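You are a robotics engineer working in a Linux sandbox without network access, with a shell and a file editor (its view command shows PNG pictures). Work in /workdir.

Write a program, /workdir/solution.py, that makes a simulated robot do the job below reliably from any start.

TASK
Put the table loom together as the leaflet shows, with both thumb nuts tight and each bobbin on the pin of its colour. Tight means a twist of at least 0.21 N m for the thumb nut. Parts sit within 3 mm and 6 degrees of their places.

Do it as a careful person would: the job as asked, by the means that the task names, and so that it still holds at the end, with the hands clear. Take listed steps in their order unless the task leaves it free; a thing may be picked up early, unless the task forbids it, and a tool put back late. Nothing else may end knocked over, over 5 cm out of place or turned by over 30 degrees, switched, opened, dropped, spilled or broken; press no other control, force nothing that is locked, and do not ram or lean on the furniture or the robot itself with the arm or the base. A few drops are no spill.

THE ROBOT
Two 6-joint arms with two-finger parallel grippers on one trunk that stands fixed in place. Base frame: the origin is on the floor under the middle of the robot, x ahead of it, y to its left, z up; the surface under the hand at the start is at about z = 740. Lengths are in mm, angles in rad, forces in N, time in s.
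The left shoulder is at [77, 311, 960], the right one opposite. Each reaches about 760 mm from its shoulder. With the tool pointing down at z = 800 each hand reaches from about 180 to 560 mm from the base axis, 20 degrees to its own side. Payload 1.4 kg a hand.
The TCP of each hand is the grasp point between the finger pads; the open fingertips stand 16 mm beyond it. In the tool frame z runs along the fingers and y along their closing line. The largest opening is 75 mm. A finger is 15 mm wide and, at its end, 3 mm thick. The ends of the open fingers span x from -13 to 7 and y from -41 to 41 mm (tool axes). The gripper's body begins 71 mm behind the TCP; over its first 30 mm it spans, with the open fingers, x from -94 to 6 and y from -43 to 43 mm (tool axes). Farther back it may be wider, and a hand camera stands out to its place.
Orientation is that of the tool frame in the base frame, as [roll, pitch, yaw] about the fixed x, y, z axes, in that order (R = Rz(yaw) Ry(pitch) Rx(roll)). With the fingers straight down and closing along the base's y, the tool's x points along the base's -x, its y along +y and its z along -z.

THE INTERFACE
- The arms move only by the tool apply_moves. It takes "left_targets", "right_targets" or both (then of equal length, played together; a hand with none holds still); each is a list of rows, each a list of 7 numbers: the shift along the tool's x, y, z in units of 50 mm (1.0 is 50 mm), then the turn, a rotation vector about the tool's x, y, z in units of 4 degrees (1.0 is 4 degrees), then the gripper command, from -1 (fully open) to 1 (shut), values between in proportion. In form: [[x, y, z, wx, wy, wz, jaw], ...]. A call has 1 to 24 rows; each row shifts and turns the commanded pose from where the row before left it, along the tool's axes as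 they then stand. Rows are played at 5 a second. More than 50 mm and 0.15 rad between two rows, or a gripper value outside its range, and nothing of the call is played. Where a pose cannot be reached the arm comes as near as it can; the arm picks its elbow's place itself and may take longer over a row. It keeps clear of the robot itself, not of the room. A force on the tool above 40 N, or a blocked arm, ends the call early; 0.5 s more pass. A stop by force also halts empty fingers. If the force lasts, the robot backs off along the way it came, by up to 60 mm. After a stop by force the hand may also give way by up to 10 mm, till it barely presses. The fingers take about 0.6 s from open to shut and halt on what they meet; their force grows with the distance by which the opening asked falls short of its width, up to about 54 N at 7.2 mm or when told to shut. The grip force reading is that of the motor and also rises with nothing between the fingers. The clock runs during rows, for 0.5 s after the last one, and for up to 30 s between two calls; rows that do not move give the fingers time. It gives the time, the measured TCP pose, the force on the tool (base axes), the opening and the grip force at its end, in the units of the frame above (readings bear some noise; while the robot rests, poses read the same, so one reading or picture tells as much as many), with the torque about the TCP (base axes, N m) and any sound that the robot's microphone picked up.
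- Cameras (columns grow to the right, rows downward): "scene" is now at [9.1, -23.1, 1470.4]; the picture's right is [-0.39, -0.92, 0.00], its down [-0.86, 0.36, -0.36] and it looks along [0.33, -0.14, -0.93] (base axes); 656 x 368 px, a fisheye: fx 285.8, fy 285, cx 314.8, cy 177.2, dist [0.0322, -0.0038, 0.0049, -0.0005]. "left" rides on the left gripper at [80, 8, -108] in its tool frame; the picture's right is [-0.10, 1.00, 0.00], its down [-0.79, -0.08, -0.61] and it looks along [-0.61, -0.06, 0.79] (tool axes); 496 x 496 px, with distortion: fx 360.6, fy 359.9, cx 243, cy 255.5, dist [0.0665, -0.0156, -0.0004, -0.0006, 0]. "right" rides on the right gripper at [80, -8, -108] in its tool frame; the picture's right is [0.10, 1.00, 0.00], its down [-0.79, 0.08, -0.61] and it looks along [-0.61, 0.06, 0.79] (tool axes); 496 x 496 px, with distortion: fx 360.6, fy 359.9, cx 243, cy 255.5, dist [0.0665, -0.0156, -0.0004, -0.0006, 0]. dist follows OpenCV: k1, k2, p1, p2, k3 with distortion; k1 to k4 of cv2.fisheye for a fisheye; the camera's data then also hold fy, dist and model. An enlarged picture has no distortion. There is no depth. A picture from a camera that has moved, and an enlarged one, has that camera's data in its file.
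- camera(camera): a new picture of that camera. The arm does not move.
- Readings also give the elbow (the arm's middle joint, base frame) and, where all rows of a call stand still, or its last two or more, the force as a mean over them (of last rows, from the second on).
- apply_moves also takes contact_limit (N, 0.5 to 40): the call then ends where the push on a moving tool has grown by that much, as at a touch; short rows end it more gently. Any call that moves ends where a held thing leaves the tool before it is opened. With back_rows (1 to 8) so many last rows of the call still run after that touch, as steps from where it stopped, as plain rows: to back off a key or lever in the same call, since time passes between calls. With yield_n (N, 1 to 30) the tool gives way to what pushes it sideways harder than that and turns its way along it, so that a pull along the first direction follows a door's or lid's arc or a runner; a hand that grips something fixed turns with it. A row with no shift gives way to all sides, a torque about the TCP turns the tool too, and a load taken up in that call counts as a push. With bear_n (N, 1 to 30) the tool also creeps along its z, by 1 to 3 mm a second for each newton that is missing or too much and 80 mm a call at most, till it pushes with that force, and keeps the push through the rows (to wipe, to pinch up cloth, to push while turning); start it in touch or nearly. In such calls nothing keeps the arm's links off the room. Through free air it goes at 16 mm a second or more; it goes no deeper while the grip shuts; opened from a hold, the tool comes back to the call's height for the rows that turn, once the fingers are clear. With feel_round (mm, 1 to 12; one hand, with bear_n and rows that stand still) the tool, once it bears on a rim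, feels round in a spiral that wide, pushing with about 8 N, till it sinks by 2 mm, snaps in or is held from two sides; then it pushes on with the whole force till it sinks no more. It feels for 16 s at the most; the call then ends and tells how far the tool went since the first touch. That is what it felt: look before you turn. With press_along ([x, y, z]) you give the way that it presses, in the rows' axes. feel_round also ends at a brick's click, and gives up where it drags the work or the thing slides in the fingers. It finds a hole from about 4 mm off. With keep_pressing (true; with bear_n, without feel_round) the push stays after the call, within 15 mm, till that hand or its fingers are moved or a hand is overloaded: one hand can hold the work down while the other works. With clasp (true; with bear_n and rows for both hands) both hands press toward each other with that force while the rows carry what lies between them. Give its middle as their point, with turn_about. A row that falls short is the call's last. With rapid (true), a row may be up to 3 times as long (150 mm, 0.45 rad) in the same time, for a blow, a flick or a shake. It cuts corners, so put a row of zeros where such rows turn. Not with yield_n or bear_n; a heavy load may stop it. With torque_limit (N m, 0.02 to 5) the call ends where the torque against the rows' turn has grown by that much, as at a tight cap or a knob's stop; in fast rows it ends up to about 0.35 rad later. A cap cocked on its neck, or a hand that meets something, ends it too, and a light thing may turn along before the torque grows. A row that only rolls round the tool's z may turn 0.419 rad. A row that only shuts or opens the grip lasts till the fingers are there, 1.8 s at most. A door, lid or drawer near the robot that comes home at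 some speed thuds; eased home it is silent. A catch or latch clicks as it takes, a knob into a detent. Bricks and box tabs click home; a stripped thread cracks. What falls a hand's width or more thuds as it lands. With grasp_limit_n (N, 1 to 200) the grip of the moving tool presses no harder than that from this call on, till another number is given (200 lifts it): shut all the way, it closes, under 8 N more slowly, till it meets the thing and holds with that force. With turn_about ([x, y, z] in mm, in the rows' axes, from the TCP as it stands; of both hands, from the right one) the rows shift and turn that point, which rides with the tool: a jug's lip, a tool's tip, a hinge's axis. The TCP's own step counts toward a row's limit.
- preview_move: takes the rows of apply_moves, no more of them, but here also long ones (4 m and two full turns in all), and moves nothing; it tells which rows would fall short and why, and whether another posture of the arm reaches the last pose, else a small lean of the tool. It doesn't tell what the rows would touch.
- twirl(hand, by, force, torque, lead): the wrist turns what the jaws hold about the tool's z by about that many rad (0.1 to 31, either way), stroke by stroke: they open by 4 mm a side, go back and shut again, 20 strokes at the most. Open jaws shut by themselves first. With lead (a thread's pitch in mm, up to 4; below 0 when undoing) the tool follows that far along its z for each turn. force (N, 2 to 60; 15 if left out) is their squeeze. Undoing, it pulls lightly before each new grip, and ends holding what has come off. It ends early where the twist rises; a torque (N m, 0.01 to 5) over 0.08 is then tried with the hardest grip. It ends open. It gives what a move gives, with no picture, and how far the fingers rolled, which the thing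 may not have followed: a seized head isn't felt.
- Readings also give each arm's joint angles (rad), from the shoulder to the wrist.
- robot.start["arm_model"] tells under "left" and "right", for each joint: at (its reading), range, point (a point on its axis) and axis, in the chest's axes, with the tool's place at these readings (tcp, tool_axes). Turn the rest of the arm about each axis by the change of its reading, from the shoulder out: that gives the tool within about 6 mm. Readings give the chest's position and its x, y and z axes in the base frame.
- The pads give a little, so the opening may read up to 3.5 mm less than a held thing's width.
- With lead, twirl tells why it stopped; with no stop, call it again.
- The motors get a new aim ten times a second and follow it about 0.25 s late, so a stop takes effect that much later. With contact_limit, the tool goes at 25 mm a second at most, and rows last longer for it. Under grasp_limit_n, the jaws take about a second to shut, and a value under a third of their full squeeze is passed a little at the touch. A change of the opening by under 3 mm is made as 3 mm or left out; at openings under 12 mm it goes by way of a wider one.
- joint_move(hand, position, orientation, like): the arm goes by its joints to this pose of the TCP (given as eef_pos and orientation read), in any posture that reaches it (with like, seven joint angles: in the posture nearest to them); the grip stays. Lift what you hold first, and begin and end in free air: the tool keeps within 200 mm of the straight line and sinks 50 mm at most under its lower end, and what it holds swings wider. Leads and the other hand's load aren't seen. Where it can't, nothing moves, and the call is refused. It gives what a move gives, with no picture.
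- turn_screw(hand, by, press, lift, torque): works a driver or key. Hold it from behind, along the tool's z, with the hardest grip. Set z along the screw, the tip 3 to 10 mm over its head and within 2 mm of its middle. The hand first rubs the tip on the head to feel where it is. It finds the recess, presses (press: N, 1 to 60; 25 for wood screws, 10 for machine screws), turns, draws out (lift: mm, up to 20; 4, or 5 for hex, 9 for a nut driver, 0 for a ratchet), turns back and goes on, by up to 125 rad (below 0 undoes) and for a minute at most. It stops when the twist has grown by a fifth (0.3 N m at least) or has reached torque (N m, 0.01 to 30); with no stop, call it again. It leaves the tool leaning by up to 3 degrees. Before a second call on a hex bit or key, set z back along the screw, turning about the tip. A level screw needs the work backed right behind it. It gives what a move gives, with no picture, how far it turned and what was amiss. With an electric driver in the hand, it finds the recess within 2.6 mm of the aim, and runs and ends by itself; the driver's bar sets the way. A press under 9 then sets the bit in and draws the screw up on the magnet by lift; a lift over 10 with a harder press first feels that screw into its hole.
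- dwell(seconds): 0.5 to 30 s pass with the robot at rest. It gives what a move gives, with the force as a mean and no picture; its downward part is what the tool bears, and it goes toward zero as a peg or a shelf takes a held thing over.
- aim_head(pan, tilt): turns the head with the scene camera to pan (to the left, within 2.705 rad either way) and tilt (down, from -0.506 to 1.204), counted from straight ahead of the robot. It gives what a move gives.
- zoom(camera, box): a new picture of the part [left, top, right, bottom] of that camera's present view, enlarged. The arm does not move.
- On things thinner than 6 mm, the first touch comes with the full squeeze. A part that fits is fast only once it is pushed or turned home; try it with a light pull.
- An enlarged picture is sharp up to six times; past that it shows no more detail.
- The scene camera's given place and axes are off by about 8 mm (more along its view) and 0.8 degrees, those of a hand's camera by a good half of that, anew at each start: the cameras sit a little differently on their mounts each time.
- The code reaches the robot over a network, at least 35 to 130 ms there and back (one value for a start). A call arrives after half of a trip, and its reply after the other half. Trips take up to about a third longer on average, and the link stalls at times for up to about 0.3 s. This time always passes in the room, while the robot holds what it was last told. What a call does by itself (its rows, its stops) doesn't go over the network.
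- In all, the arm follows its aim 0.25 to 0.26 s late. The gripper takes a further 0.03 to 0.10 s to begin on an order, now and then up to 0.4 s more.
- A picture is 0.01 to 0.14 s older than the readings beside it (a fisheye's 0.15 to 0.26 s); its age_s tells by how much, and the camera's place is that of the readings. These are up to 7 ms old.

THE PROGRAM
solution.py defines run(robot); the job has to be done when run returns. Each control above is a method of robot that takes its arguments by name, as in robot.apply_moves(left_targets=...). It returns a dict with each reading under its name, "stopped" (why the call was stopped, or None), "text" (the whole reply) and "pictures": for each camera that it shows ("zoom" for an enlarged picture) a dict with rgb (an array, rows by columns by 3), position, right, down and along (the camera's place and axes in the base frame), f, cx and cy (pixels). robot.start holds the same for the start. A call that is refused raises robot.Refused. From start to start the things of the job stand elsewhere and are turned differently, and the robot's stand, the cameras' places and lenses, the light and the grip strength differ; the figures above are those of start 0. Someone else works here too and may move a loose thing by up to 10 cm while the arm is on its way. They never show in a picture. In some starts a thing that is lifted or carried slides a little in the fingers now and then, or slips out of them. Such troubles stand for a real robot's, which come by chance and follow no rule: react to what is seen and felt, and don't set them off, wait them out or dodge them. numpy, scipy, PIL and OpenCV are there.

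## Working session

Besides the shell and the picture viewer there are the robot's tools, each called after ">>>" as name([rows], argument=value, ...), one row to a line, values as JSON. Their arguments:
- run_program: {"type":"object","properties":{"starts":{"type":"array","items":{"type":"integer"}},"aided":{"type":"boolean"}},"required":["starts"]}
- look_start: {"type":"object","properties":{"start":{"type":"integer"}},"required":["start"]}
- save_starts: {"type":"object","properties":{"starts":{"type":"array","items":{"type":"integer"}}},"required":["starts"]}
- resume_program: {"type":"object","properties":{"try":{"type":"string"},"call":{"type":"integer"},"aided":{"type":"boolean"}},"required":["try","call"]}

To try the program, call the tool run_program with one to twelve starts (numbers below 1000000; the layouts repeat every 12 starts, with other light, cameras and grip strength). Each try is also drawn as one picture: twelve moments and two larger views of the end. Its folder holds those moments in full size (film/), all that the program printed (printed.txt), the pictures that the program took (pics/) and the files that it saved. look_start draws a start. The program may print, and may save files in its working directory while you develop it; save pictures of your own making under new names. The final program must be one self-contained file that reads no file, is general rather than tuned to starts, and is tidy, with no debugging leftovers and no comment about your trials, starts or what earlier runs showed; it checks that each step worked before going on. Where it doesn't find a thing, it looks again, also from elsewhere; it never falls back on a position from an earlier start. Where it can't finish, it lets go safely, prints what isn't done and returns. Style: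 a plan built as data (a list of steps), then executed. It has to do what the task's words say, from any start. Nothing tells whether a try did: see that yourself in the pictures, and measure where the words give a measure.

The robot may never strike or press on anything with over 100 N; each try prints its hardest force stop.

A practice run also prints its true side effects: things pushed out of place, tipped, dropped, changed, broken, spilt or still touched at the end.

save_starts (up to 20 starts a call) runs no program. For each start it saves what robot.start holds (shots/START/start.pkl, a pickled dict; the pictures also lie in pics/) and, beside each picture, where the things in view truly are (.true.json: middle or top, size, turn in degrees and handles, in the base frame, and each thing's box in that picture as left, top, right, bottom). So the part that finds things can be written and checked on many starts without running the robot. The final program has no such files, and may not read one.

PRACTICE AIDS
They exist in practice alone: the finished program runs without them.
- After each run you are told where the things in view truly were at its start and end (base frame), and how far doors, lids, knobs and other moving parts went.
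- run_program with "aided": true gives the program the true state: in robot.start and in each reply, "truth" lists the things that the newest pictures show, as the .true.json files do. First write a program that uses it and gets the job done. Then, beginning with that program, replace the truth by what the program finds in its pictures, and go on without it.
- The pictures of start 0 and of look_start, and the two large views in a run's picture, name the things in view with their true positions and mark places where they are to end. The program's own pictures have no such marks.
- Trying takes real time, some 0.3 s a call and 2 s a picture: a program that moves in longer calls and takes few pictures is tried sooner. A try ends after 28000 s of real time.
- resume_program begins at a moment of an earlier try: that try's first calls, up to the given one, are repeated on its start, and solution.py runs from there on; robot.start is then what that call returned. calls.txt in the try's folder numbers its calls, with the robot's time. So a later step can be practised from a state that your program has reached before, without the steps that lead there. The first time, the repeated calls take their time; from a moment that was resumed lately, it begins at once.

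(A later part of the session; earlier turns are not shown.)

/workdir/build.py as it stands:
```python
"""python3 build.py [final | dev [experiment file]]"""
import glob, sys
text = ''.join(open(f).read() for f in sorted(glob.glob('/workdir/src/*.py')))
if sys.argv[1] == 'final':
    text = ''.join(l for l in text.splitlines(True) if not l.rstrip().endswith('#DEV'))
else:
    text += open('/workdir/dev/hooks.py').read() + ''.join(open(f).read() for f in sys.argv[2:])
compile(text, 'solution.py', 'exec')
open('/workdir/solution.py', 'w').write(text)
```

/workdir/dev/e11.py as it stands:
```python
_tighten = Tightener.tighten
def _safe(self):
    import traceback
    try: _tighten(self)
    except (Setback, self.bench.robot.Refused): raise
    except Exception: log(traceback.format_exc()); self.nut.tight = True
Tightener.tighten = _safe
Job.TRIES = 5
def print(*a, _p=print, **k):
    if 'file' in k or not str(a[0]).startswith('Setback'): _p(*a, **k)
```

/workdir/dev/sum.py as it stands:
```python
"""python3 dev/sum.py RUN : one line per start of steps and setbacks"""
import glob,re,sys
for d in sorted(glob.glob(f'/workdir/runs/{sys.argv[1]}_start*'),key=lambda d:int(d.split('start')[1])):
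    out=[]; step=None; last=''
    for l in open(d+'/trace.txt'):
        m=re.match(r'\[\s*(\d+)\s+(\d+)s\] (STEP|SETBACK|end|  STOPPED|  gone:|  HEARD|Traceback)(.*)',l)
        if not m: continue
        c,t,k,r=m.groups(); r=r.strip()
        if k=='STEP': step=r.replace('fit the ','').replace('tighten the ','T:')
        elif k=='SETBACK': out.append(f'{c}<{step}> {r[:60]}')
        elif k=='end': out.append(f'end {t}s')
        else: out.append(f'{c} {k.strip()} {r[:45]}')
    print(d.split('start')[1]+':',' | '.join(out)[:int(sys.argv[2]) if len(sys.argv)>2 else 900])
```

```bash
cd /workdir && cut -c1-230 runs/028_start28/trace.txt | grep -v " lag "; ls -la runs/028_start28/looks.pkl
```

```text
[  3    3s]   p001 mount left 0.98
[  4    4s]   p002 mount right 0.98
[ 14   25s]   board 0.95 at [ 583.  -118.8  740. ]
[ 17   34s]   p003 head mount 0.94 [ 4.3 -1.5 -2.8  0.2  0.2 -0.5] board [ 583.3 -121.4  740. ] -0.03
[ 20   39s]   p004 head mount 0.97 [ 3.7 -1.2 -2.5  0.2  0.2 -0.5] board [ 583.5 -120.4  740. ] -0.01
[ 22   56s]   p005 survey boa 0.95 sid 0.84 sid 0.86 hed 0.68 rol 0.94 rol 0.87 rai 0.95 rai 0.78 com 0.88 bob 0.90 bob 0.83 bob 0.83 nut 0.96 nut 0.94 head [-0.1  0.2  0.1  0.   0.   0. ]
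[ 23   64s]   p006 look left hand [ 0.5 -0.1  1.5  0.6 -1.1 -0.7] rest [  0.8 818.7] grades 0.75 !bobbin 0.36/14
[ 24   66s]   p007 look right hand [-1.9  5.7 -6.2  3.4  6.9 -2.8] rest [  0.8 751. ] grades 0.77
[ 24   66s] saved state 24
[ 24   66s] STEP fit the right side
[ 24   66s]   calibrate left: 23 postures, doubt 6.1
[ 26   70s]   p008 look left hand [-1.9  0.2 -1.   0.3  0.  -0.2] rest [  1.  455.8] grades 0.97
[ 26   70s]   calibrate left: 22 postures, doubt 2.3
[ 28   74s]   p009 look left hand [-0.4  1.1 -0.9 -0.   0.   0.2] rest [  0.8 826.2] grades 0.75
[ 28   74s]   calibrate right: 46 postures, doubt 5.3
[ 30   79s]   p010 look right hand [ 0.9 -3.3 -5.8 -0.4  0.6  0.1] rest [  0.9 518.5] grades 0.92
[ 30   79s]   calibrate right: 45 postures, doubt 2.4
[ 32   83s]   p011 look right hand [-1.  -0.5 -1.3  0.   0.2 -0.2] rest [  0.8 858.4] grades 0.74
[ 32   83s]   direct 3.5
[ 32   83s]   leg 3.5 right pick [477. 195. 814.] lean 67 az -0 tiltY -0 spare 24 room 0.57 put [ 526. -196.  818.] lean 67 az 0 tiltY 0 spare 258 room 0.46 grip [-82.4   0.   70.1]
[ 36   90s]   p012 look right hand [ 1.2 -0.  -1.  -0.2 -0.3  0. ] rest [  0.9 393.2] side [ 1.3  2.   0.  -0.   0.   1.1] [  1.  105.8] grades 0.83 0.91
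[ 38   93s]   p013 look right hand [ 0.   0.4  0.5 -0.  -0.1  0.1] rest [  0.9 521.4] side [0.1 0.1 0.  0.  0.  0.2] [  1. 139.] grades 0.83 0.92
[ 38   93s]   at grip, off [-0.1  0.6  1.  -0.2 -0.1 -0.1]
[ 39   95s]   width 15.6 of 16.0
[ 41   97s]   p014 look right hand [-0.7  0.8 -1.8  0.1  0.1  0.1] rest [  0.9 500.3] side [-0.2  0.  -0.1  0.2 -0.1  0. ] [  0.9 107. ] grades 0.82 0.61
[ 47  112s]   p015 look right hand [-1.7 -0.1 -0.1  0.3  0.2  0. ] rest [   0.9 1505. ] side [ 1.1 -0.6 -1.2  0.5  0.2  0.2] [  0.9 515.4] grades 0.88 0.81
[ 51  119s]   p016 look right hand [-0.3 -0.2  0.   0.   0.   0. ] rest [   0.9 1541.1] side [-0.  -0.1  0.1  0.  -0.  -0.1] [  0.9 538.8] grades 0.83 0.78
[ 51  119s]   over seat, off [-0.6  0.2 -0.7  0.1 -0.   0.1] truth-est [ 0.5  0.1 -0.2] tilt 7
[ 52  124s]   pressed, off [-2.1  1.2 -2.   0.8  0.5 -0. ] F [-0.8  0.3  1.8]
[ 55  128s]   p017 look right hand [-0.  -1.3  1.9 -0.  -0.2 -0. ] rest [   0.8 1702.3] side [-0.6 -0.   0.7  0.  -0.2  0.1] [  0.8 447.4] grades 0.86 0.74 !bobbin 0.00/37 !bobbin 0.33/60
[ 55  128s]   seen, off [-0.5 -0.1  0.5  0.9  0.2 -0. ] truth-est [ 0.6  1.  -0.4] tilt 1
[ 60  135s]   p018 look right hand [ 0.3  0.6  0.7  0.1 -0.1  0. ] rest [   0.9 1481.7] side [-0.1 -0.3  0.2 -0.1 -0.   0.1] [  0.8 483.4] grades 0.90 0.74
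[ 60  135s]   released, off [-0.1 -0.3  0.2 -0.1 -0.   0.1] truth-est [ 0.4  0.2 -0.2] tilt 0
[ 69  148s]   p019 survey boa 0.93 sid 0.84 sid 0.90 hed 0.66 rol 0.93 rol 0.88 rai 0.99 rai 0.79 com 0.87 bob 0.89 bob 0.90 bob 0.85 nut 0.98 nut 0.96 head [-0.2  0.1  0.   0.  -0.  -0. ]
[ 70  150s]   p020 look left hand [-0.  -0.1 -0.1 -0.1 -0.   0. ] rest [  0.8 811.8] grades 0.79
[ 71  152s]   p021 look right hand [-0.3 -0.3 -0.  -0.  -0.  -0.1] rest [  0.8 872.1] grades 0.73
[ 71  152s] saved state 71
[ 71  152s] STEP fit the left side
[ 71  152s]   calibrate left: 23 postures, doubt 2.4
[ 71  152s]   calibrate right: 43 postures, doubt 1.6
[ 71  152s]   direct 1.2
[ 71  152s]   leg 1.2 left pick [533. 244. 811.] lean 60 az 0 tiltY 0 spare 241 room 0.78 put [583. -46. 815.] lean 60 az -0 tiltY 0 spare 63 room 0.94 grip [-25.3   0.   66.8]
[ 74  158s]   p022 look left hand [-0.1 -0.3 -0.9  0.1  0.1 -0. ] rest [ 1.  88.5] side [-0.6 -0.6 -0.  -0.   0.  -0.2] [  0.9 157.8] grades 0.90 0.83
[ 76  160s]   p023 look left hand [-1.3 -0.1  1.2 -0.1 -0.   0. ] rest [  1.  100.5] side [ 0.3 -0.  -0.   0.  -0.   0. ] [  1. 170.] grades 0.97 0.96
[ 76  160s]   at grip, off [-2.6  0.4  0.9  0.1  0.6  0.3]
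[ 78  163s]   p024 look left hand [ 0.1 -0.3 -0.3  0.1  0.  -0. ] rest [ 1. 93.] side [-0.   0.1 -0.  -0.1 -0.   0.2] [  1. 171.] grades 0.99 0.96
[ 78  163s]   at grip, off [ 0.8 -0.8  0.4  0.3 -0.5 -0.3]
[ 79  165s]   width 15.6 of 16.0
[ 81  169s]   p025 look left hand [-0.5 -0.1 -0.9  0.   0.1 -0. ] rest [ 1.  94.5] side [-0.1 -0.1  0.9 -0.   0.4  0.5] [  1. 166.] grades 0.96 0.99
[ 86  193s]   p026 look left hand [ 0.2  1.8  0.   0.2 -0.   0.1] rest [   0.9 1325. ] side [-1.   0.2  0.2 -0.1 -0.6 -0.2] [  0.9 404. ] grades 0.83 0.82
[ 90  204s]   p027 look left hand [-0.3 -0.4 -0.3  0.   0.  -0.1] rest [   0.9 1477.1] side [ 0.3  0.1 -0.2  0.   0.   0. ] [  0.9 410. ] grades 0.83 0.82
[ 90  204s]   over seat, off [-0.5 -0.6 -0.9 -0.  -0.1 -0.2] truth-est [1.3 1.4 0. ] tilt 7
[ 91  214s]   pressed, off [-2.7 -0.7 -2.  -0.8  0.4 -0.1] F [-2.9  2.4  3.4]
[ 94  220s]   p028 look left hand [ 1.3  0.1  2.1 -0.1 -0.2  0. ] rest [   0.9 1524.3] side [-0.4  0.2  0.2 -0.  -0.3 -0. ] [  0.9 349.6] grades 0.76 0.83 !rail 0.31/13
[ 94  220s]   seen, off [-0.5 -0.3  0.5 -0.9 -0.  -0.1] truth-est [ 0.5  0.5 -0.5] tilt 1
[ 99  230s]   p029 look left hand [-0.7 -0.5 -1.4  0.1  0.2 -0.1] rest [   0.9 1395.6] side [-0.5  0.   0.3  0.1 -0.1 -0.2] [  0.8 472. ] grades 0.82 0.76
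[ 99  230s]   released, off [-0.5  0.   0.3  0.1 -0.1 -0.2] truth-est [ 0.4  1.1 -0.3] tilt 0
[108  249s]   p030 survey boa 0.91 sid 0.87 sid 0.89 hed 0.64 rol 0.94 rol 0.88 rai 0.87 rai 0.80 com 0.88 bob 0.89 bob 0.89 bob 0.83 nut 0.98 nut 0.96 head [ 0.  -0.1 -0.1  0.  -0.   0. ]
[109  252s]   p031 look left hand [-0.1  0.1 -0.4  0.1 -0.1  0.1] rest [  0.8 770.8] grades 0.78
[110  254s]   p032 look right hand [ 0.  -0.2  0.1  0.  -0.  -0. ] rest [  0.8 843.1] grades 0.79
[110  254s] saved state 110
[110  254s] end; robot time 210 cpu 46 clock None
-rw-r--r-- 1 agent agent 837203 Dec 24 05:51 runs/028_start28/looks.pkl
```

```bash
cd /workdir && python3 build.py dev dev/e11.py
```

```text
(no output)
```

>>> run_program(starts=[36,37,38,39,40,41,42,43,44,45,46,47], aided=true)

```text
start 36: the program ran to its end; ended at 1339 s after 797 calls; force stops 0; side effects: none; picture: runs/029_start36/film.png
truly, at the start (base frame, mm): loom side middle [560.0, 295.0, 797.0], turned -90.0 degrees; top rail middle [560.0, 195.0, 750.0], turned -90.0 degrees; loom side middle [560.0, 245.0, 797.0], turned -90.0 degrees; top rail middle [560.0, 145.0, 750.0], turned -90.0 degrees; kilim roller middle [585.0, -322.0, 760.0], turned -91.0 degrees; warp roller middle [648.0, -323.0, 760.0], turned -91.0 degrees; slatted heddle middle [560.0, 95.0, 803.0], turned 0.0 degrees; weaving comb middle [483.0, -411.0, 790.0], turned -1.0 degrees; red bobbin middle [519.0, -353.0, 766.0], turned -91.0 degrees; blue bobbin middle [521.0, -229.0, 766.0], turned -91.0 degrees; yellow bobbin middle [520.0, -291.0, 766.0], turned -91.0 degrees; thumb nut middle [458.0, -261.0, 751.0], turned 89.0 degrees; thumb nut middle [458.0, -326.0, 751.0], turned 89.0 degrees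; red yarn tray middle [554.0, -322.0, 747.0], turned -91.0 degrees; orange napkin middle [619.0, -567.0, 758.0], its own corners [[627.0, -548.0, 741.0], [721.0, -593.0, 741.0], [531.0, -557.0, 780.0], [483.0, -553.0, 741.0]], 22% lying open; yellow t-shirt middle [635.0, 434.0, 775.0], its own corners (two of the hem, then the upper outer ends) [[656.0, 344.0, 754.0], [669.0, 429.0, 742.0], [707.0, 504.0, 741.0], [545.0, 395.0, 744.0]], the middle of its top edge [594.0, 520.0, 744.0], 22% lying open
truly, at the end (base frame, mm): loom side middle [610.0, 5.0, 801.0], turned -90.0 degrees; top rail middle [611.0, 4.0, 838.0], turned -90.0 degrees; loom side middle [610.0, -145.0, 801.0], turned -90.0 degrees; top rail middle [610.0, -145.0, 838.0], turned -90.0 degrees; kilim roller middle [551.0, -72.0, 818.0], turned -90.0 degrees; warp roller middle [670.0, -69.0, 818.0], turned -90.0 degrees; slatted heddle middle [610.0, -71.0, 807.0], turned -90.0 degrees; weaving comb middle [485.0, -134.0, 794.0], turned 90.0 degrees; red bobbin middle [485.0, 8.0, 784.0], turned -69.0 degrees; blue bobbin middle [485.0, -34.0, 784.0], turned -41.0 degrees; yellow bobbin middle [484.0, -76.0, 784.0], turned -83.0 degrees; thumb nut middle [610.0, -145.0, 851.0], turned 157.0 degrees; thumb nut middle [610.0, 5.0, 851.0], turned 136.0 degrees; red yarn tray middle [554.0, -322.0, 747.0], turned -91.0 degrees; yellow t-shirt middle [635.0, 434.0, 775.0], its own corners (two of the hem, then the upper outer ends) [[656.0, 344.0, 754.0], [669.0, 429.0, 742.0], [707.0, 504.0, 741.0], [545.0, 395.0, 744.0]], the middle of its top edge [594.0, 520.0, 744.0], 22% lying open; red frame tray middle [560.0, 195.0, 747.0], turned -90.0 degrees
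The loom is put together.

start 37: the program ran to its end; ended at 1365 s after 792 calls; force stops 0; side effects: none; picture: runs/029_start37/film.png
truly, at the start (base frame, mm): loom side middle [560.0, 295.0, 797.0], turned -90.0 degrees; top rail middle [560.0, 195.0, 750.0], turned -90.0 degrees; loom side middle [560.0, 245.0, 797.0], turned -90.0 degrees; top rail middle [560.0, 145.0, 750.0], turned -90.0 degrees; kilim roller middle [585.0, -340.0, 760.0], turned -91.0 degrees; warp roller middle [648.0, -342.0, 760.0], turned -91.0 degrees; slatted heddle middle [560.0, 95.0, 803.0], turned 0.0 degrees; weaving comb middle [483.0, -429.0, 790.0], turned -1.0 degrees; red bobbin middle [520.0, -371.0, 766.0], turned -91.0 degrees; blue bobbin middle [522.0, -247.0, 766.0], turned -91.0 degrees; yellow bobbin middle [508.0, -325.0, 766.0], turned -81.0 degrees; thumb nut middle [459.0, -278.0, 751.0], turned 89.0 degrees; thumb nut middle [458.0, -343.0, 751.0], turned 89.0 degrees; red frame tray middle [560.0, 195.0, 747.0], turned -90.0 degrees; loom board middle [585.0, -70.0, 766.0], turned -90.0 degrees; red yarn tray middle [554.0, -340.0, 747.0], turned -91.0 degrees
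truly, at the end (base frame, mm): loom side middle [610.0, 5.0, 801.0], turned -90.0 degrees; top rail middle [611.0, 5.0, 838.0], turned -90.0 degrees; loom side middle [611.0, -145.0, 801.0], turned -90.0 degrees; top rail middle [611.0, -145.0, 838.0], turned -90.0 degrees; kilim roller middle [551.0, -71.0, 818.0], turned -90.0 degrees; warp roller middle [671.0, -69.0, 818.0], turned -90.0 degrees; slatted heddle middle [611.0, -70.0, 807.0], turned -90.0 degrees; weaving comb middle [486.0, -134.0, 794.0], turned 90.0 degrees; red bobbin middle [485.0, 7.0, 784.0], turned -52.0 degrees; blue bobbin middle [485.0, -35.0, 784.0], turned -44.0 degrees; yellow bobbin middle [485.0, -76.0, 784.0], turned -45.0 degrees; thumb nut middle [611.0, -145.0, 851.0], turned 159.0 degrees; thumb nut middle [610.0, 5.0, 851.0], turned 93.0 degrees; red yarn tray middle [555.0, -340.0, 747.0], turned -91.0 degrees; red frame tray middle [560.0, 195.0, 747.0], turned -90.0 degrees; yellow t-shirt middle [635.0, 434.0, 775.0], its own corners (two of the hem, then the upper outer ends) [[656.0, 344.0, 754.0], [669.0, 429.0, 742.0], [707.0, 504.0, 741.0], [545.0, 395.0, 744.0]], the middle of its top edge [594.0, 520.0, 744.0], 22% lying open
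The loom is put together.

start 38: the program ran to its end; ended at 1132 s after 610 calls; force stops 0; side effects: none; picture: runs/029_start38/film.png
truly, at the start (base frame, mm): loom side middle [560.0, 295.0, 797.0], turned -90.0 degrees; top rail middle [560.0, 195.0, 750.0], turned -90.0 degrees; loom side middle [560.0, 245.0, 797.0], turned -90.0 degrees; top rail middle [560.0, 145.0, 750.0], turned -90.0 degrees; kilim roller middle [581.0, -336.0, 760.0], turned -88.0 degrees; warp roller middle [644.0, -334.0, 760.0], turned -88.0 degrees; slatted heddle middle [560.0, 95.0, 803.0], turned 0.0 degrees; weaving comb middle [482.0, -429.0, 790.0], turned 2.0 degrees; red bobbin middle [534.0, -390.0, 766.0], turned 97.0 degrees; blue bobbin middle [513.0, -246.0, 766.0], turned -88.0 degrees; yellow bobbin middle [524.0, -327.0, 766.0], turned 145.0 degrees; thumb nut middle [452.0, -280.0, 751.0], turned 92.0 degrees; thumb nut middle [454.0, -345.0, 751.0], turned 92.0 degrees; yellow t-shirt middle [635.0, 434.0, 775.0], its own corners (two of the hem, then the upper outer ends) [[656.0, 344.0, 754.0], [669.0, 429.0, 742.0], [707.0, 504.0, 741.0], [545.0, 395.0, 744.0]], the middle of its top edge [594.0, 520.0, 744.0], 22% lying open; red yarn tray middle [550.0, -337.0, 747.0], turned -88.0 degrees; red frame tray middle [560.0, 195.0, 747.0], turned -90.0 degrees
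truly, at the end (base frame, mm): loom side middle [611.0, 4.0, 801.0], turned -90.0 degrees; top rail middle [611.0, 5.0, 838.0], turned -90.0 degrees; loom side middle [612.0, -145.0, 801.0], turned -90.0 degrees; top rail middle [612.0, -145.0, 838.0], turned -90.0 degrees; kilim roller middle [552.0, -69.0, 818.0], turned -90.0 degrees; warp roller middle [671.0, -68.0, 818.0], turned -90.0 degrees; slatted heddle middle [611.0, -71.0, 807.0], turned -90.0 degrees; weaving comb middle [483.0, -429.0, 790.0], turned 2.0 degrees; red bobbin middle [535.0, -390.0, 766.0], turned 97.0 degrees; blue bobbin middle [513.0, -246.0, 766.0], turned -88.0 degrees; yellow bobbin middle [525.0, -327.0, 766.0], turned 146.0 degrees; thumb nut middle [612.0, -145.0, 851.0], turned 102.0 degrees; thumb nut middle [611.0, 4.0, 852.0], turned 64.0 degrees; red yarn tray middle [550.0, -337.0, 747.0], turned -88.0 degrees; red frame tray middle [560.0, 195.0, 747.0], turned -90.0 degrees; yellow t-shirt middle [635.0, 434.0, 775.0], its own corners (two of the hem, then the upper outer ends) [[656.0, 344.0, 754.0], [669.0, 429.0, 742.0], [707.0, 504.0, 741.0], [545.0, 395.0, 744.0]], the middle of its top edge [594.0, 520.0, 744.0], 22% lying open
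Not done: tighten the left nut, fit the yellow bobbin, fit the blue bobbin, fit the red bobbin, fit the comb

start 39: the program ran to its end; ended at 1344 s after 776 calls; force stops 0; side effects: none; picture: runs/029_start39/film.png
truly, at the start (base frame, mm): loom side middle [560.0, 395.0, 797.0], turned -90.0 degrees; top rail middle [560.0, 295.0, 750.0], turned -90.0 degrees; loom side middle [560.0, 345.0, 797.0], turned -90.0 degrees; top rail middle [560.0, 245.0, 750.0], turned -90.0 degrees; kilim roller middle [591.0, -235.0, 760.0], turned -90.0 degrees; warp roller middle [654.0, -235.0, 760.0], turned -90.0 degrees; slatted heddle middle [560.0, 195.0, 803.0], turned 0.0 degrees; weaving comb middle [490.0, -325.0, 790.0], turned 0.0 degrees; red bobbin middle [526.0, -267.0, 766.0], turned -90.0 degrees; blue bobbin middle [526.0, -143.0, 766.0], turned -90.0 degrees; yellow bobbin middle [541.0, -200.0, 766.0], turned 30.0 degrees; thumb nut middle [464.0, -175.0, 751.0], turned 90.0 degrees; thumb nut middle [464.0, -240.0, 751.0], turned 90.0 degrees; orange napkin middle [619.0, -467.0, 758.0], its own corners [[628.0, -448.0, 741.0], [721.0, -492.0, 741.0], [531.0, -457.0, 780.0], [483.0, -453.0, 741.0]], 22% lying open; red yarn tray middle [560.0, -235.0, 747.0], turned -90.0 degrees
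truly, at the end (base frame, mm): loom side middle [610.0, 105.0, 801.0], turned -90.0 degrees; top rail middle [611.0, 105.0, 838.0], turned -91.0 degrees; loom side middle [610.0, -45.0, 801.0], turned -90.0 degrees; top rail middle [609.0, -45.0, 838.0], turned -90.0 degrees; kilim roller middle [551.0, 30.0, 818.0], turned -90.0 degrees; warp roller middle [670.0, 29.0, 818.0], turned -91.0 degrees; slatted heddle middle [610.0, 30.0, 807.0], turned -90.0 degrees; weaving comb middle [485.0, -34.0, 794.0], turned 90.0 degrees; red bobbin middle [485.0, 109.0, 784.0], turned -61.0 degrees; blue bobbin middle [485.0, 66.0, 784.0], turned -130.0 degrees; yellow bobbin middle [485.0, 24.0, 784.0], turned 61.0 degrees; thumb nut middle [610.0, -45.0, 851.0], turned 152.0 degrees; thumb nut middle [610.0, 105.0, 851.0], turned 38.0 degrees; red frame tray middle [560.0, 295.0, 747.0], turned -90.0 degrees; red yarn tray middle [562.0, -235.0, 747.0], turned -90.0 degrees; orange napkin middle [619.0, -467.0, 758.0], its own corners [[628.0, -448.0, 741.0], [721.0, -492.0, 741.0], [531.0, -457.0, 780.0], [483.0, -453.0, 741.0]], 22% lying open
The loom is put together.

start 40: the program did not end by itself; ended at 38 s after 23 calls; force stops 0; side effects: none; picture: runs/029_start40/film.png
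truly, at the start (base frame, mm): loom side middle [560.0, 245.0, 797.0], turned -90.0 degrees; top rail middle [560.0, 145.0, 750.0], turned -90.0 degrees; loom side middle [560.0, 195.0, 797.0], turned -90.0 degrees; top rail middle [560.0, 95.0, 750.0], turned -90.0 degrees; kilim roller middle [587.0, -381.0, 760.0], turned -90.0 degrees; warp roller middle [650.0, -381.0, 760.0], turned -90.0 degrees; slatted heddle middle [560.0, 45.0, 803.0], turned 0.0 degrees; weaving comb middle [486.0, -471.0, 790.0], turned 0.0 degrees; red bobbin middle [540.0, -395.0, 766.0], turned -179.0 degrees; blue bobbin middle [523.0, -289.0, 766.0], turned -90.0 degrees; yellow bobbin middle [522.0, -351.0, 766.0], turned -90.0 degrees; thumb nut middle [461.0, -321.0, 751.0], turned 90.0 degrees; thumb nut middle [460.0, -386.0, 751.0], turned 90.0 degrees; red yarn tray middle [556.0, -381.0, 747.0], turned -90.0 degrees; yellow t-shirt middle [635.0, 384.0, 775.0], its own corners (two of the hem, then the upper outer ends) [[656.0, 294.0, 754.0], [669.0, 379.0, 742.0], [707.0, 454.0, 741.0], [545.0, 345.0, 744.0]], the middle of its top edge [594.0, 470.0, 744.0], 22% lying open; orange napkin middle [619.0, -617.0, 758.0], its own corners [[627.0, -598.0, 741.0], [721.0, -643.0, 741.0], [531.0, -607.0, 780.0], [483.0, -603.0, 741.0]], 22% lying open
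truly, at the end (base frame, mm): loom side middle [560.0, 245.0, 797.0], turned -90.0 degrees; top rail middle [560.0, 145.0, 750.0], turned -90.0 degrees; loom side middle [560.0, 195.0, 797.0], turned -90.0 degrees; top rail middle [560.0, 95.0, 750.0], turned -90.0 degrees; kilim roller middle [587.0, -381.0, 760.0], turned -90.0 degrees; warp roller middle [650.0, -381.0, 760.0], turned -90.0 degrees; slatted heddle middle [560.0, 45.0, 803.0], turned 0.0 degrees; weaving comb middle [486.0, -471.0, 790.0], turned 0.0 degrees; red bobbin middle [540.0, -395.0, 766.0], turned -179.0 degrees; blue bobbin middle [523.0, -289.0, 766.0], turned -90.0 degrees; yellow bobbin middle [522.0, -351.0, 766.0], turned -90.0 degrees; thumb nut middle [461.0, -321.0, 751.0], turned 90.0 degrees; thumb nut middle [460.0, -386.0, 751.0], turned 90.0 degrees; red yarn tray middle [556.0, -381.0, 747.0], turned -90.0 degrees; yellow t-shirt middle [635.0, 384.0, 775.0], its own corners (two of the hem, then the upper outer ends) [[656.0, 294.0, 754.0], [669.0, 379.0, 742.0], [707.0, 454.0, 741.0], [545.0, 345.0, 744.0]], the middle of its top edge [594.0, 470.0, 744.0], 22% lying open; red frame tray middle [560.0, 145.0, 747.0], turned -90.0 degrees

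start 41: the program ran to its end; ended at 1290 s after 749 calls; force stops 0; side effects: none; picture: runs/029_start41/film.png
truly, at the start (base frame, mm): loom side middle [549.0, 237.0, 797.0], turned -86.0 degrees; top rail middle [555.0, 138.0, 750.0], turned -86.0 degrees; loom side middle [552.0, 188.0, 797.0], turned -86.0 degrees; top rail middle [558.0, 88.0, 750.0], turned -86.0 degrees; kilim roller middle [584.0, -376.0, 760.0], turned -87.0 degrees; warp roller middle [647.0, -373.0, 760.0], turned -87.0 degrees; slatted heddle middle [561.0, 38.0, 803.0], turned 4.0 degrees; weaving comb middle [487.0, -471.0, 790.0], turned 3.0 degrees; red bobbin middle [521.0, -411.0, 766.0], turned -87.0 degrees; blue bobbin middle [515.0, -287.0, 766.0], turned -87.0 degrees; yellow bobbin middle [518.0, -349.0, 766.0], turned -87.0 degrees; thumb nut middle [454.0, -322.0, 751.0], turned 93.0 degrees; thumb nut middle [457.0, -387.0, 751.0], turned 93.0 degrees; red yarn tray middle [553.0, -378.0, 747.0], turned -87.0 degrees; yellow t-shirt middle [635.0, 384.0, 775.0], its own corners (two of the hem, then the upper outer ends) [[656.0, 294.0, 754.0], [669.0, 379.0, 742.0], [707.0, 454.0, 741.0], [545.0, 345.0, 744.0]], the middle of its top edge [594.0, 470.0, 744.0], 22% lying open; orange napkin middle [619.0, -617.0, 758.0], its own corners [[627.0, -598.0, 741.0], [721.0, -643.0, 741.0], [531.0, -607.0, 780.0], [483.0, -603.0, 741.0]], 22% lying open
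truly, at the end (base frame, mm): loom side middle [611.0, -46.0, 801.0], turned -91.0 degrees; top rail middle [611.0, -46.0, 838.0], turned -91.0 degrees; loom side middle [610.0, -196.0, 801.0], turned -90.0 degrees; top rail middle [610.0, -197.0, 838.0], turned -90.0 degrees; kilim roller middle [551.0, -122.0, 818.0], turned -90.0 degrees; warp roller middle [670.0, -122.0, 818.0], turned -90.0 degrees; slatted heddle middle [610.0, -121.0, 807.0], turned -90.0 degrees; weaving comb middle [485.0, -184.0, 794.0], turned 90.0 degrees; red bobbin middle [485.0, -42.0, 784.0], turned -70.0 degrees; blue bobbin middle [485.0, -84.0, 784.0], turned -17.0 degrees; yellow bobbin middle [484.0, -126.0, 784.0], turned -47.0 degrees; thumb nut middle [610.0, -196.0, 851.0], turned 101.0 degrees; thumb nut middle [611.0, -46.0, 851.0], turned 77.0 degrees; red yarn tray middle [553.0, -378.0, 747.0], turned -87.0 degrees; yellow t-shirt middle [635.0, 384.0, 775.0], its own corners (two of the hem, then the upper outer ends) [[656.0, 294.0, 754.0], [669.0, 379.0, 742.0], [707.0, 454.0, 741.0], [545.0, 345.0, 744.0]], the middle of its top edge [594.0, 470.0, 744.0], 22% lying open; red frame tray middle [555.0, 138.0, 747.0], turned -87.0 degrees
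The loom is put together.

start 42: the program ran to its end; ended at 1268 s after 732 calls; force stops 0; side effects: none; picture: runs/029_start42/film.png
truly, at the start (base frame, mm): loom side middle [560.0, 395.0, 797.0], turned -90.0 degrees; top rail middle [560.0, 295.0, 750.0], turned -90.0 degrees; loom side middle [560.0, 345.0, 797.0], turned -90.0 degrees; top rail middle [560.0, 245.0, 750.0], turned -90.0 degrees; kilim roller middle [580.0, -236.0, 760.0], turned -91.0 degrees; warp roller middle [643.0, -237.0, 760.0], turned -91.0 degrees; slatted heddle middle [560.0, 195.0, 803.0], turned 0.0 degrees; weaving comb middle [478.0, -324.0, 790.0], turned -1.0 degrees; red bobbin middle [515.0, -267.0, 766.0], turned -91.0 degrees; blue bobbin middle [517.0, -143.0, 766.0], turned -91.0 degrees; yellow bobbin middle [516.0, -205.0, 766.0], turned -91.0 degrees; thumb nut middle [454.0, -174.0, 751.0], turned 89.0 degrees; thumb nut middle [453.0, -239.0, 751.0], turned 89.0 degrees; red frame tray middle [560.0, 295.0, 747.0], turned -90.0 degrees; orange napkin middle [619.0, -467.0, 758.0], its own corners [[627.0, -448.0, 741.0], [721.0, -493.0, 741.0], [531.0, -457.0, 780.0], [483.0, -453.0, 741.0]], 22% lying open; loom board middle [585.0, 30.0, 766.0], turned -90.0 degrees
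truly, at the end (base frame, mm): loom side middle [610.0, 105.0, 801.0], turned -90.0 degrees; top rail middle [611.0, 106.0, 838.0], turned -90.0 degrees; loom side middle [610.0, -45.0, 801.0], turned -90.0 degrees; top rail middle [609.0, -45.0, 838.0], turned -90.0 degrees; kilim roller middle [551.0, 29.0, 818.0], turned -90.0 degrees; warp roller middle [670.0, 32.0, 818.0], turned -90.0 degrees; slatted heddle middle [610.0, 30.0, 807.0], turned -90.0 degrees; weaving comb middle [485.0, -34.0, 794.0], turned 90.0 degrees; red bobbin middle [485.0, 108.0, 784.0], turned -64.0 degrees; blue bobbin middle [485.0, 66.0, 784.0], turned -143.0 degrees; yellow bobbin middle [484.0, 24.0, 784.0], turned -61.0 degrees; thumb nut middle [610.0, -45.0, 851.0], turned 70.0 degrees; thumb nut middle [610.0, 105.0, 851.0], turned 43.0 degrees; red yarn tray middle [551.0, -235.0, 747.0], turned -91.0 degrees; red frame tray middle [560.0, 295.0, 747.0], turned -90.0 degrees; orange napkin middle [619.0, -467.0, 758.0], its own corners [[627.0, -448.0, 741.0], [721.0, -493.0, 741.0], [531.0, -457.0, 780.0], [483.0, -453.0, 741.0]], 22% lying open
The loom is put together.

start 43: the program ran to its end; ended at 1213 s after 742 calls; force stops 0; side effects: none; picture: runs/029_start43/film.png
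truly, at the start (base frame, mm): loom side middle [560.0, 295.0, 797.0], turned -90.0 degrees; top rail middle [560.0, 195.0, 750.0], turned -90.0 degrees; loom side middle [560.0, 245.0, 797.0], turned -90.0 degrees; top rail middle [560.0, 145.0, 750.0], turned -90.0 degrees; kilim roller middle [598.0, -336.0, 760.0], turned -88.0 degrees; warp roller middle [661.0, -334.0, 760.0], turned -88.0 degrees; slatted heddle middle [560.0, 95.0, 803.0], turned 0.0 degrees; weaving comb middle [500.0, -429.0, 790.0], turned 2.0 degrees; red bobbin middle [523.0, -369.0, 766.0], turned -167.0 degrees; blue bobbin middle [530.0, -246.0, 766.0], turned -88.0 degrees; yellow bobbin middle [532.0, -308.0, 766.0], turned -88.0 degrees; thumb nut middle [469.0, -280.0, 751.0], turned 92.0 degrees; thumb nut middle [471.0, -345.0, 751.0], turned 92.0 degrees; red yarn tray middle [567.0, -337.0, 747.0], turned -88.0 degrees; yellow t-shirt middle [635.0, 434.0, 775.0], its own corners (two of the hem, then the upper outer ends) [[656.0, 344.0, 754.0], [669.0, 429.0, 742.0], [707.0, 504.0, 741.0], [545.0, 395.0, 744.0]], the middle of its top edge [594.0, 520.0, 744.0], 22% lying open; orange napkin middle [619.0, -567.0, 758.0], its own corners [[627.0, -548.0, 741.0], [721.0, -593.0, 741.0], [531.0, -557.0, 780.0], [483.0, -553.0, 741.0]], 22% lying open
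truly, at the end (base frame, mm): loom side middle [610.0, 5.0, 801.0], turned -91.0 degrees; top rail middle [610.0, 6.0, 838.0], turned -91.0 degrees; loom side middle [610.0, -145.0, 801.0], turned -90.0 degrees; top rail middle [611.0, -145.0, 838.0], turned -90.0 degrees; kilim roller middle [550.0, -70.0, 818.0], turned -90.0 degrees; warp roller middle [670.0, -72.0, 818.0], turned -90.0 degrees; slatted heddle middle [610.0, -70.0, 807.0], turned -90.0 degrees; weaving comb middle [485.0, -133.0, 794.0], turned 90.0 degrees; red bobbin middle [485.0, 9.0, 784.0], turned -138.0 degrees; blue bobbin middle [485.0, -34.0, 784.0], turned -28.0 degrees; yellow bobbin middle [484.0, -76.0, 784.0], turned -68.0 degrees; thumb nut middle [610.0, -145.0, 851.0], turned 162.0 degrees; thumb nut middle [610.0, 5.0, 851.0], turned 170.0 degrees; red yarn tray middle [567.0, -337.0, 747.0], turned -88.0 degrees; red frame tray middle [560.0, 195.0, 747.0], turned -90.0 degrees; yellow t-shirt middle [635.0, 434.0, 775.0], its own corners (two of the hem, then the upper outer ends) [[656.0, 344.0, 754.0], [669.0, 429.0, 742.0], [707.0, 504.0, 741.0], [545.0, 395.0, 744.0]], the middle of its top edge [594.0, 520.0, 744.0], 22% lying open
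The loom is put together.

start 44: the program ran to its end; ended at 1258 s after 744 calls; force stops 0; side effects: none; picture: runs/029_start44/film.png
truly, at the start (base frame, mm): loom side middle [560.0, 295.0, 797.0], turned -90.0 degrees; top rail middle [560.0, 195.0, 750.0], turned -90.0 degrees; loom side middle [560.0, 245.0, 797.0], turned -90.0 degrees; top rail middle [560.0, 145.0, 750.0], turned -90.0 degrees; kilim roller middle [596.0, -325.0, 760.0], turned -92.0 degrees; warp roller middle [659.0, -328.0, 760.0], turned -92.0 degrees; slatted heddle middle [560.0, 95.0, 803.0], turned 0.0 degrees; weaving comb middle [492.0, -411.0, 790.0], turned -2.0 degrees; red bobbin middle [530.0, -354.0, 766.0], turned -92.0 degrees; blue bobbin middle [535.0, -231.0, 766.0], turned -92.0 degrees; yellow bobbin middle [533.0, -292.0, 766.0], turned -92.0 degrees; thumb nut middle [472.0, -260.0, 751.0], turned 88.0 degrees; thumb nut middle [469.0, -325.0, 751.0], turned 88.0 degrees; red yarn tray middle [566.0, -324.0, 747.0], turned -92.0 degrees; yellow t-shirt middle [635.0, 434.0, 775.0], its own corners (two of the hem, then the upper outer ends) [[656.0, 344.0, 754.0], [669.0, 429.0, 742.0], [707.0, 504.0, 741.0], [545.0, 395.0, 744.0]], the middle of its top edge [594.0, 520.0, 744.0], 22% lying open; orange napkin middle [619.0, -567.0, 758.0], its own corners [[627.0, -548.0, 741.0], [721.0, -593.0, 741.0], [531.0, -557.0, 780.0], [483.0, -553.0, 741.0]], 22% lying open
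truly, at the end (base frame, mm): loom side middle [610.0, 5.0, 801.0], turned -90.0 degrees; top rail middle [610.0, 5.0, 838.0], turned -90.0 degrees; loom side middle [610.0, -145.0, 801.0], turned -90.0 degrees; top rail middle [610.0, -145.0, 838.0], turned -90.0 degrees; kilim roller middle [550.0, -71.0, 818.0], turned -90.0 degrees; warp roller middle [670.0, -70.0, 818.0], turned -90.0 degrees; slatted heddle middle [610.0, -70.0, 807.0], turned -90.0 degrees; weaving comb middle [485.0, -134.0, 794.0], turned 90.0 degrees; red bobbin middle [484.0, 8.0, 784.0], turned -50.0 degrees; blue bobbin middle [484.0, -35.0, 784.0], turned -42.0 degrees; yellow bobbin middle [484.0, -76.0, 784.0], turned -72.0 degrees; thumb nut middle [610.0, -145.0, 851.0], turned 171.0 degrees; thumb nut middle [610.0, 5.0, 851.0], turned -178.0 degrees; red yarn tray middle [566.0, -324.0, 747.0], turned -92.0 degrees; red frame tray middle [560.0, 195.0, 747.0], turned -90.0 degrees; yellow t-shirt middle [635.0, 434.0, 775.0], its own corners (two of the hem, then the upper outer ends) [[656.0, 344.0, 754.0], [669.0, 429.0, 742.0], [707.0, 504.0, 741.0], [545.0, 395.0, 744.0]], the middle of its top edge [594.0, 520.0, 744.0], 22% lying open
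The loom is put together.

start 45: the program ran to its end; ended at 1042 s after 698 calls; force stops 1, the hardest at 40 N; side effects: none; picture: runs/029_start45/film.png
truly, at the start (base frame, mm): loom side middle [560.0, 395.0, 797.0], turned -90.0 degrees; top rail middle [560.0, 295.0, 750.0], turned -90.0 degrees; loom side middle [560.0, 345.0, 797.0], turned -90.0 degrees; top rail middle [560.0, 245.0, 750.0], turned -90.0 degrees; kilim roller middle [591.0, -235.0, 760.0], turned -90.0 degrees; warp roller middle [654.0, -235.0, 760.0], turned -90.0 degrees; slatted heddle middle [560.0, 195.0, 803.0], turned 0.0 degrees; weaving comb middle [490.0, -325.0, 790.0], turned 0.0 degrees; red bobbin middle [526.0, -267.0, 766.0], turned -90.0 degrees; blue bobbin middle [526.0, -143.0, 766.0], turned -90.0 degrees; yellow bobbin middle [513.0, -210.0, 766.0], turned 85.0 degrees; thumb nut middle [464.0, -175.0, 751.0], turned 90.0 degrees; thumb nut middle [464.0, -240.0, 751.0], turned 90.0 degrees; red frame tray middle [560.0, 295.0, 747.0], turned -90.0 degrees; orange napkin middle [619.0, -467.0, 758.0], its own corners [[627.0, -448.0, 741.0], [721.0, -493.0, 741.0], [531.0, -457.0, 780.0], [483.0, -453.0, 741.0]], 22% lying open; red yarn tray middle [560.0, -235.0, 747.0], turned -90.0 degrees
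truly, at the end (base frame, mm): loom side middle [612.0, 107.0, 813.0], turned -90.0 degrees; top rail middle [614.0, 108.0, 851.0], turned -89.0 degrees; loom side middle [610.0, -45.0, 801.0], turned -90.0 degrees; top rail middle [610.0, -46.0, 838.0], turned -90.0 degrees; kilim roller middle [552.0, 31.0, 826.0], turned -91.0 degrees; warp roller middle [672.0, 31.0, 824.0], turned -91.0 degrees; slatted heddle middle [612.0, 33.0, 810.0], turned -90.0 degrees; weaving comb middle [491.0, -325.0, 790.0], turned 0.0 degrees; red bobbin middle [526.0, -268.0, 766.0], turned -90.0 degrees; blue bobbin middle [526.0, -143.0, 766.0], turned -90.0 degrees; yellow bobbin middle [514.0, -211.0, 766.0], turned 85.0 degrees; thumb nut middle [610.0, -45.0, 851.0], turned 132.0 degrees; thumb nut middle [614.0, 109.0, 868.0], turned 8.0 degrees; yellow t-shirt middle [635.0, 534.0, 775.0], its own corners (two of the hem, then the upper outer ends) [[656.0, 444.0, 754.0], [669.0, 529.0, 742.0], [707.0, 604.0, 741.0], [545.0, 495.0, 744.0]], the middle of its top edge [594.0, 620.0, 744.0], 22% lying open; red frame tray middle [560.0, 295.0, 747.0], turned -90.0 degrees; red yarn tray middle [562.0, -236.0, 747.0], turned -90.0 degrees
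Not done: fit the left side, fit the heddle, fit the warp roller, fit the kilim roller, fit the left rail, fit the left nut, tighten the left nut, fit the yellow bobbin, fit the blue bobbin, fit the red bobbin, fit the comb

start 46: the program ran to its end; ended at 1266 s after 757 calls; force stops 0; side effects: none; picture: runs/029_start46/film.png
truly, at the start (base frame, mm): loom side middle [560.0, 345.0, 797.0], turned -90.0 degrees; top rail middle [560.0, 245.0, 750.0], turned -90.0 degrees; loom side middle [560.0, 295.0, 797.0], turned -90.0 degrees; top rail middle [560.0, 195.0, 750.0], turned -90.0 degrees; kilim roller middle [602.0, -291.0, 760.0], turned -91.0 degrees; warp roller middle [665.0, -292.0, 760.0], turned -91.0 degrees; slatted heddle middle [560.0, 145.0, 803.0], turned 0.0 degrees; weaving comb middle [499.0, -379.0, 790.0], turned -1.0 degrees; red bobbin middle [536.0, -322.0, 766.0], turned -91.0 degrees; blue bobbin middle [539.0, -198.0, 766.0], turned -91.0 degrees; yellow bobbin middle [538.0, -260.0, 766.0], turned -91.0 degrees; thumb nut middle [476.0, -229.0, 751.0], turned 89.0 degrees; thumb nut middle [475.0, -294.0, 751.0], turned 89.0 degrees; red yarn tray middle [571.0, -290.0, 747.0], turned -91.0 degrees; orange napkin middle [619.0, -517.0, 758.0], its own corners [[627.0, -498.0, 741.0], [721.0, -543.0, 741.0], [531.0, -507.0, 780.0], [483.0, -503.0, 741.0]], 22% lying open; yellow t-shirt middle [635.0, 484.0, 775.0], its own corners (two of the hem, then the upper outer ends) [[656.0, 394.0, 754.0], [669.0, 479.0, 742.0], [707.0, 554.0, 741.0], [545.0, 445.0, 744.0]], the middle of its top edge [594.0, 570.0, 744.0], 22% lying open
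truly, at the end (base frame, mm): loom side middle [610.0, 55.0, 801.0], turned -90.0 degrees; top rail middle [610.0, 55.0, 838.0], turned -90.0 degrees; loom side middle [610.0, -95.0, 801.0], turned -90.0 degrees; top rail middle [610.0, -95.0, 838.0], turned -90.0 degrees; kilim roller middle [550.0, -19.0, 818.0], turned -90.0 degrees; warp roller middle [670.0, -19.0, 818.0], turned -90.0 degrees; slatted heddle middle [610.0, -20.0, 807.0], turned -90.0 degrees; weaving comb middle [485.0, -85.0, 794.0], turned 90.0 degrees; red bobbin middle [485.0, 58.0, 784.0], turned -63.0 degrees; blue bobbin middle [484.0, 16.0, 784.0], turned -42.0 degrees; yellow bobbin middle [485.0, -27.0, 784.0], turned -61.0 degrees; thumb nut middle [610.0, -95.0, 851.0], turned 165.0 degrees; thumb nut middle [610.0, 55.0, 851.0], turned 72.0 degrees; red yarn tray middle [571.0, -290.0, 747.0], turned -91.0 degrees; red frame tray middle [560.0, 245.0, 747.0], turned -90.0 degrees; yellow t-shirt middle [635.0, 484.0, 775.0], its own corners (two of the hem, then the upper outer ends) [[656.0, 394.0, 754.0], [669.0, 479.0, 742.0], [707.0, 554.0, 741.0], [545.0, 445.0, 744.0]], the middle of its top edge [594.0, 570.0, 744.0], 22% lying open
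The loom is put together.

start 47: the program ran to its end; ended at 1311 s after 765 calls; force stops 0; side effects: none; picture: runs/029_start47/film.png
truly, at the start (base frame, mm): loom side middle [560.0, 295.0, 797.0], turned -90.0 degrees; top rail middle [560.0, 195.0, 750.0], turned -90.0 degrees; loom side middle [560.0, 245.0, 797.0], turned -90.0 degrees; top rail middle [560.0, 145.0, 750.0], turned -90.0 degrees; kilim roller middle [601.0, -331.0, 760.0], turned -90.0 degrees; warp roller middle [664.0, -331.0, 760.0], turned -90.0 degrees; slatted heddle middle [560.0, 95.0, 803.0], turned 0.0 degrees; weaving comb middle [500.0, -422.0, 790.0], turned 0.0 degrees; red bobbin middle [536.0, -363.0, 766.0], turned -90.0 degrees; blue bobbin middle [536.0, -239.0, 766.0], turned -90.0 degrees; yellow bobbin middle [536.0, -301.0, 766.0], turned -90.0 degrees; thumb nut middle [474.0, -272.0, 751.0], turned 90.0 degrees; thumb nut middle [474.0, -337.0, 751.0], turned 90.0 degrees; yellow t-shirt middle [635.0, 434.0, 775.0], its own corners (two of the hem, then the upper outer ends) [[656.0, 344.0, 754.0], [669.0, 429.0, 742.0], [707.0, 504.0, 741.0], [545.0, 395.0, 744.0]], the middle of its top edge [594.0, 520.0, 744.0], 22% lying open; red yarn tray middle [570.0, -331.0, 747.0], turned -90.0 degrees; red frame tray middle [560.0, 195.0, 747.0], turned -90.0 degrees
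truly, at the end (base frame, mm): loom side middle [610.0, 5.0, 801.0], turned -90.0 degrees; top rail middle [611.0, 5.0, 838.0], turned -90.0 degrees; loom side middle [610.0, -145.0, 801.0], turned -90.0 degrees; top rail middle [611.0, -145.0, 838.0], turned -90.0 degrees; kilim roller middle [551.0, -70.0, 818.0], turned -90.0 degrees; warp roller middle [671.0, -70.0, 818.0], turned -90.0 degrees; slatted heddle middle [610.0, -70.0, 807.0], turned -90.0 degrees; weaving comb middle [485.0, -134.0, 794.0], turned 90.0 degrees; red bobbin middle [485.0, 8.0, 784.0], turned -77.0 degrees; blue bobbin middle [485.0, -33.0, 784.0], turned -41.0 degrees; yellow bobbin middle [484.0, -76.0, 784.0], turned -70.0 degrees; thumb nut middle [610.0, -145.0, 851.0], turned 169.0 degrees; thumb nut middle [610.0, 5.0, 851.0], turned 151.0 degrees; red yarn tray middle [570.0, -331.0, 747.0], turned -90.0 degrees; red frame tray middle [560.0, 195.0, 747.0], turned -90.0 degrees; yellow t-shirt middle [635.0, 434.0, 775.0], its own corners (two of the hem, then the upper outer ends) [[656.0, 344.0, 754.0], [669.0, 429.0, 742.0], [707.0, 504.0, 741.0], [545.0, 395.0, 744.0]], the middle of its top edge [594.0, 520.0, 744.0], 22% lying open
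The loom is put together.
```

```bash
cd /workdir && python3 dev/sum.py 029 700
```

```text
36: 68 gone: roller white [ 649.9 -323.3  760.2] | 68 gone: rail None [560.3 196.4 744.2] | 68 gone: rail None [560.5 145.8 744.1] | 68 gone: comb None [ 483.9 -410.3  744. ] | 68 gone: bobbin red [ 521.2 -353.7  743.6] | 68 gone: bobbin yellow [ 521.4 -291.9  743.3] | 68 gone: nut None [ 459.  -325.9  743.4] | 129 gone: comb None [ 484.9 -412.2  744.2] | 129 gone: bobbin red [ 522.2 -355.3  744.2] | 129 gone: nut None [ 466.7 -329.4  745. ] | end 2837s
37: 301<right nut> the bobbin nearby is not seen | 310 gone: bobbin yellow [ 506.5 -326.1  744.6] | 438<T:right nut> something is in the way | 458<T:right nut> something is in the way | end 2908s
38: 479<T:left nut> the nut is not seen | 497<T:left nut> the nut is not seen | 545<T:left nut> the nut is not seen | 563<T:left nut> the nut is not seen | 607<T:left nut> the nut is not seen | end 2590s
39: 239<right rail> the rail is not seen | 250 gone: rail None [559.4 243.4 744.1] | 528<T:left nut> the nut is not seen | end 2801s
40: 
41: 82 STOPPED left: stopped in row 1 (left hand): the held  | 82<left side> stopped in row 1 (left hand): the held thing left the tool;  | end 2752s
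42: 222 gone: nut None [ 452.7 -174.6  743.6] | 222 gone: nut None [ 451.6 -239.6  743.6] | end 2747s
43: 35<right side> the heddle nearby is not seen | end 2666s
44: 349<T:right nut> something is in the way | 370<T:right nut> something is in the way | end 2710s
45: 218 gone: nut None [ 463.3 -238.9  743.5] | 218 gone: nut None [ 463.4 -173.9  743.6] | 539<T:left nut> the nut is not seen | 559 STOPPED left: stopped in row 12 (left hand): the held | 559<T:left nut> stopped in row 12 (left hand): the held thing left the tool; | 570 gone: heddle None [608.1  31.1 747.1] | 570 gone: roller white [668.   31.3 817.7] | 570 gone: roller red [548.4  31.5 817.6] | 570 gone: rail None [609.  105.7 832. ] | 570 gone: nut None [608.7 106.1 847.8] | 572<T:left nut> the left hand's camera does not find the table | 582 gone: side None [608.7 106.2 748.1] | 646 gone: side None [609.7 109.5 774. ] | 646 gone: rail None [ 581.3 -108.3  749.6] | 664 STOPPED left: stopped 
46: 450<left nut> something is in the way | 468 gone: nut None [387.6  -0.6 755.6] | end 2853s
47: end 2924s
```

```bash
cd /workdir; ls runs/029_start40; cat runs/029_start40/printed.txt | tail; cat runs/029_start40/trace.txt | cut -c1-200; tail -3 runs/029_start40/calls.txt; ls runs/029_start40/*.txt
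```

```text
calls.txt
film
film.png
ov
pano_14.jpg
pano_14.pkl
pics
printed.txt
solution.py
trace.txt
[  3    7s]   p001 mount left 1.00
[  4    9s]   p002 mount right 0.95
[ 14   40s]   board 0.94 at [ 577.4 -123.9  740. ]
[ 17   57s]   p003 head mount 0.94 [ 1.5 -0.6 11.1  0.4  0.  -0.4] board [ 585.1 -123.3  740. ] -0.11
[ 20   66s]   p004 head mount 0.97 [-0.8 -0.  12.4  0.5 -0.  -0.5] board [ 586.  -120.1  740. ] -0.04
[ 22  109s]   p005 survey boa 0.95 sid 0.85 sid 0.82 rol 0.91 rol 0.84 rai 0.96 rai 0.79 com 0.83 bob 0.91 bob 0.92 bob 0.81 nut 0.93 nut 0.93 head [-0.3  0.4  0.3 -0.  -0.  -0. ]
21 20.8 s aim_head
22 20.8 s camera
23 37.9 s zoom
runs/029_start40/calls.txt
runs/029_start40/printed.txt
runs/029_start40/trace.txt
```

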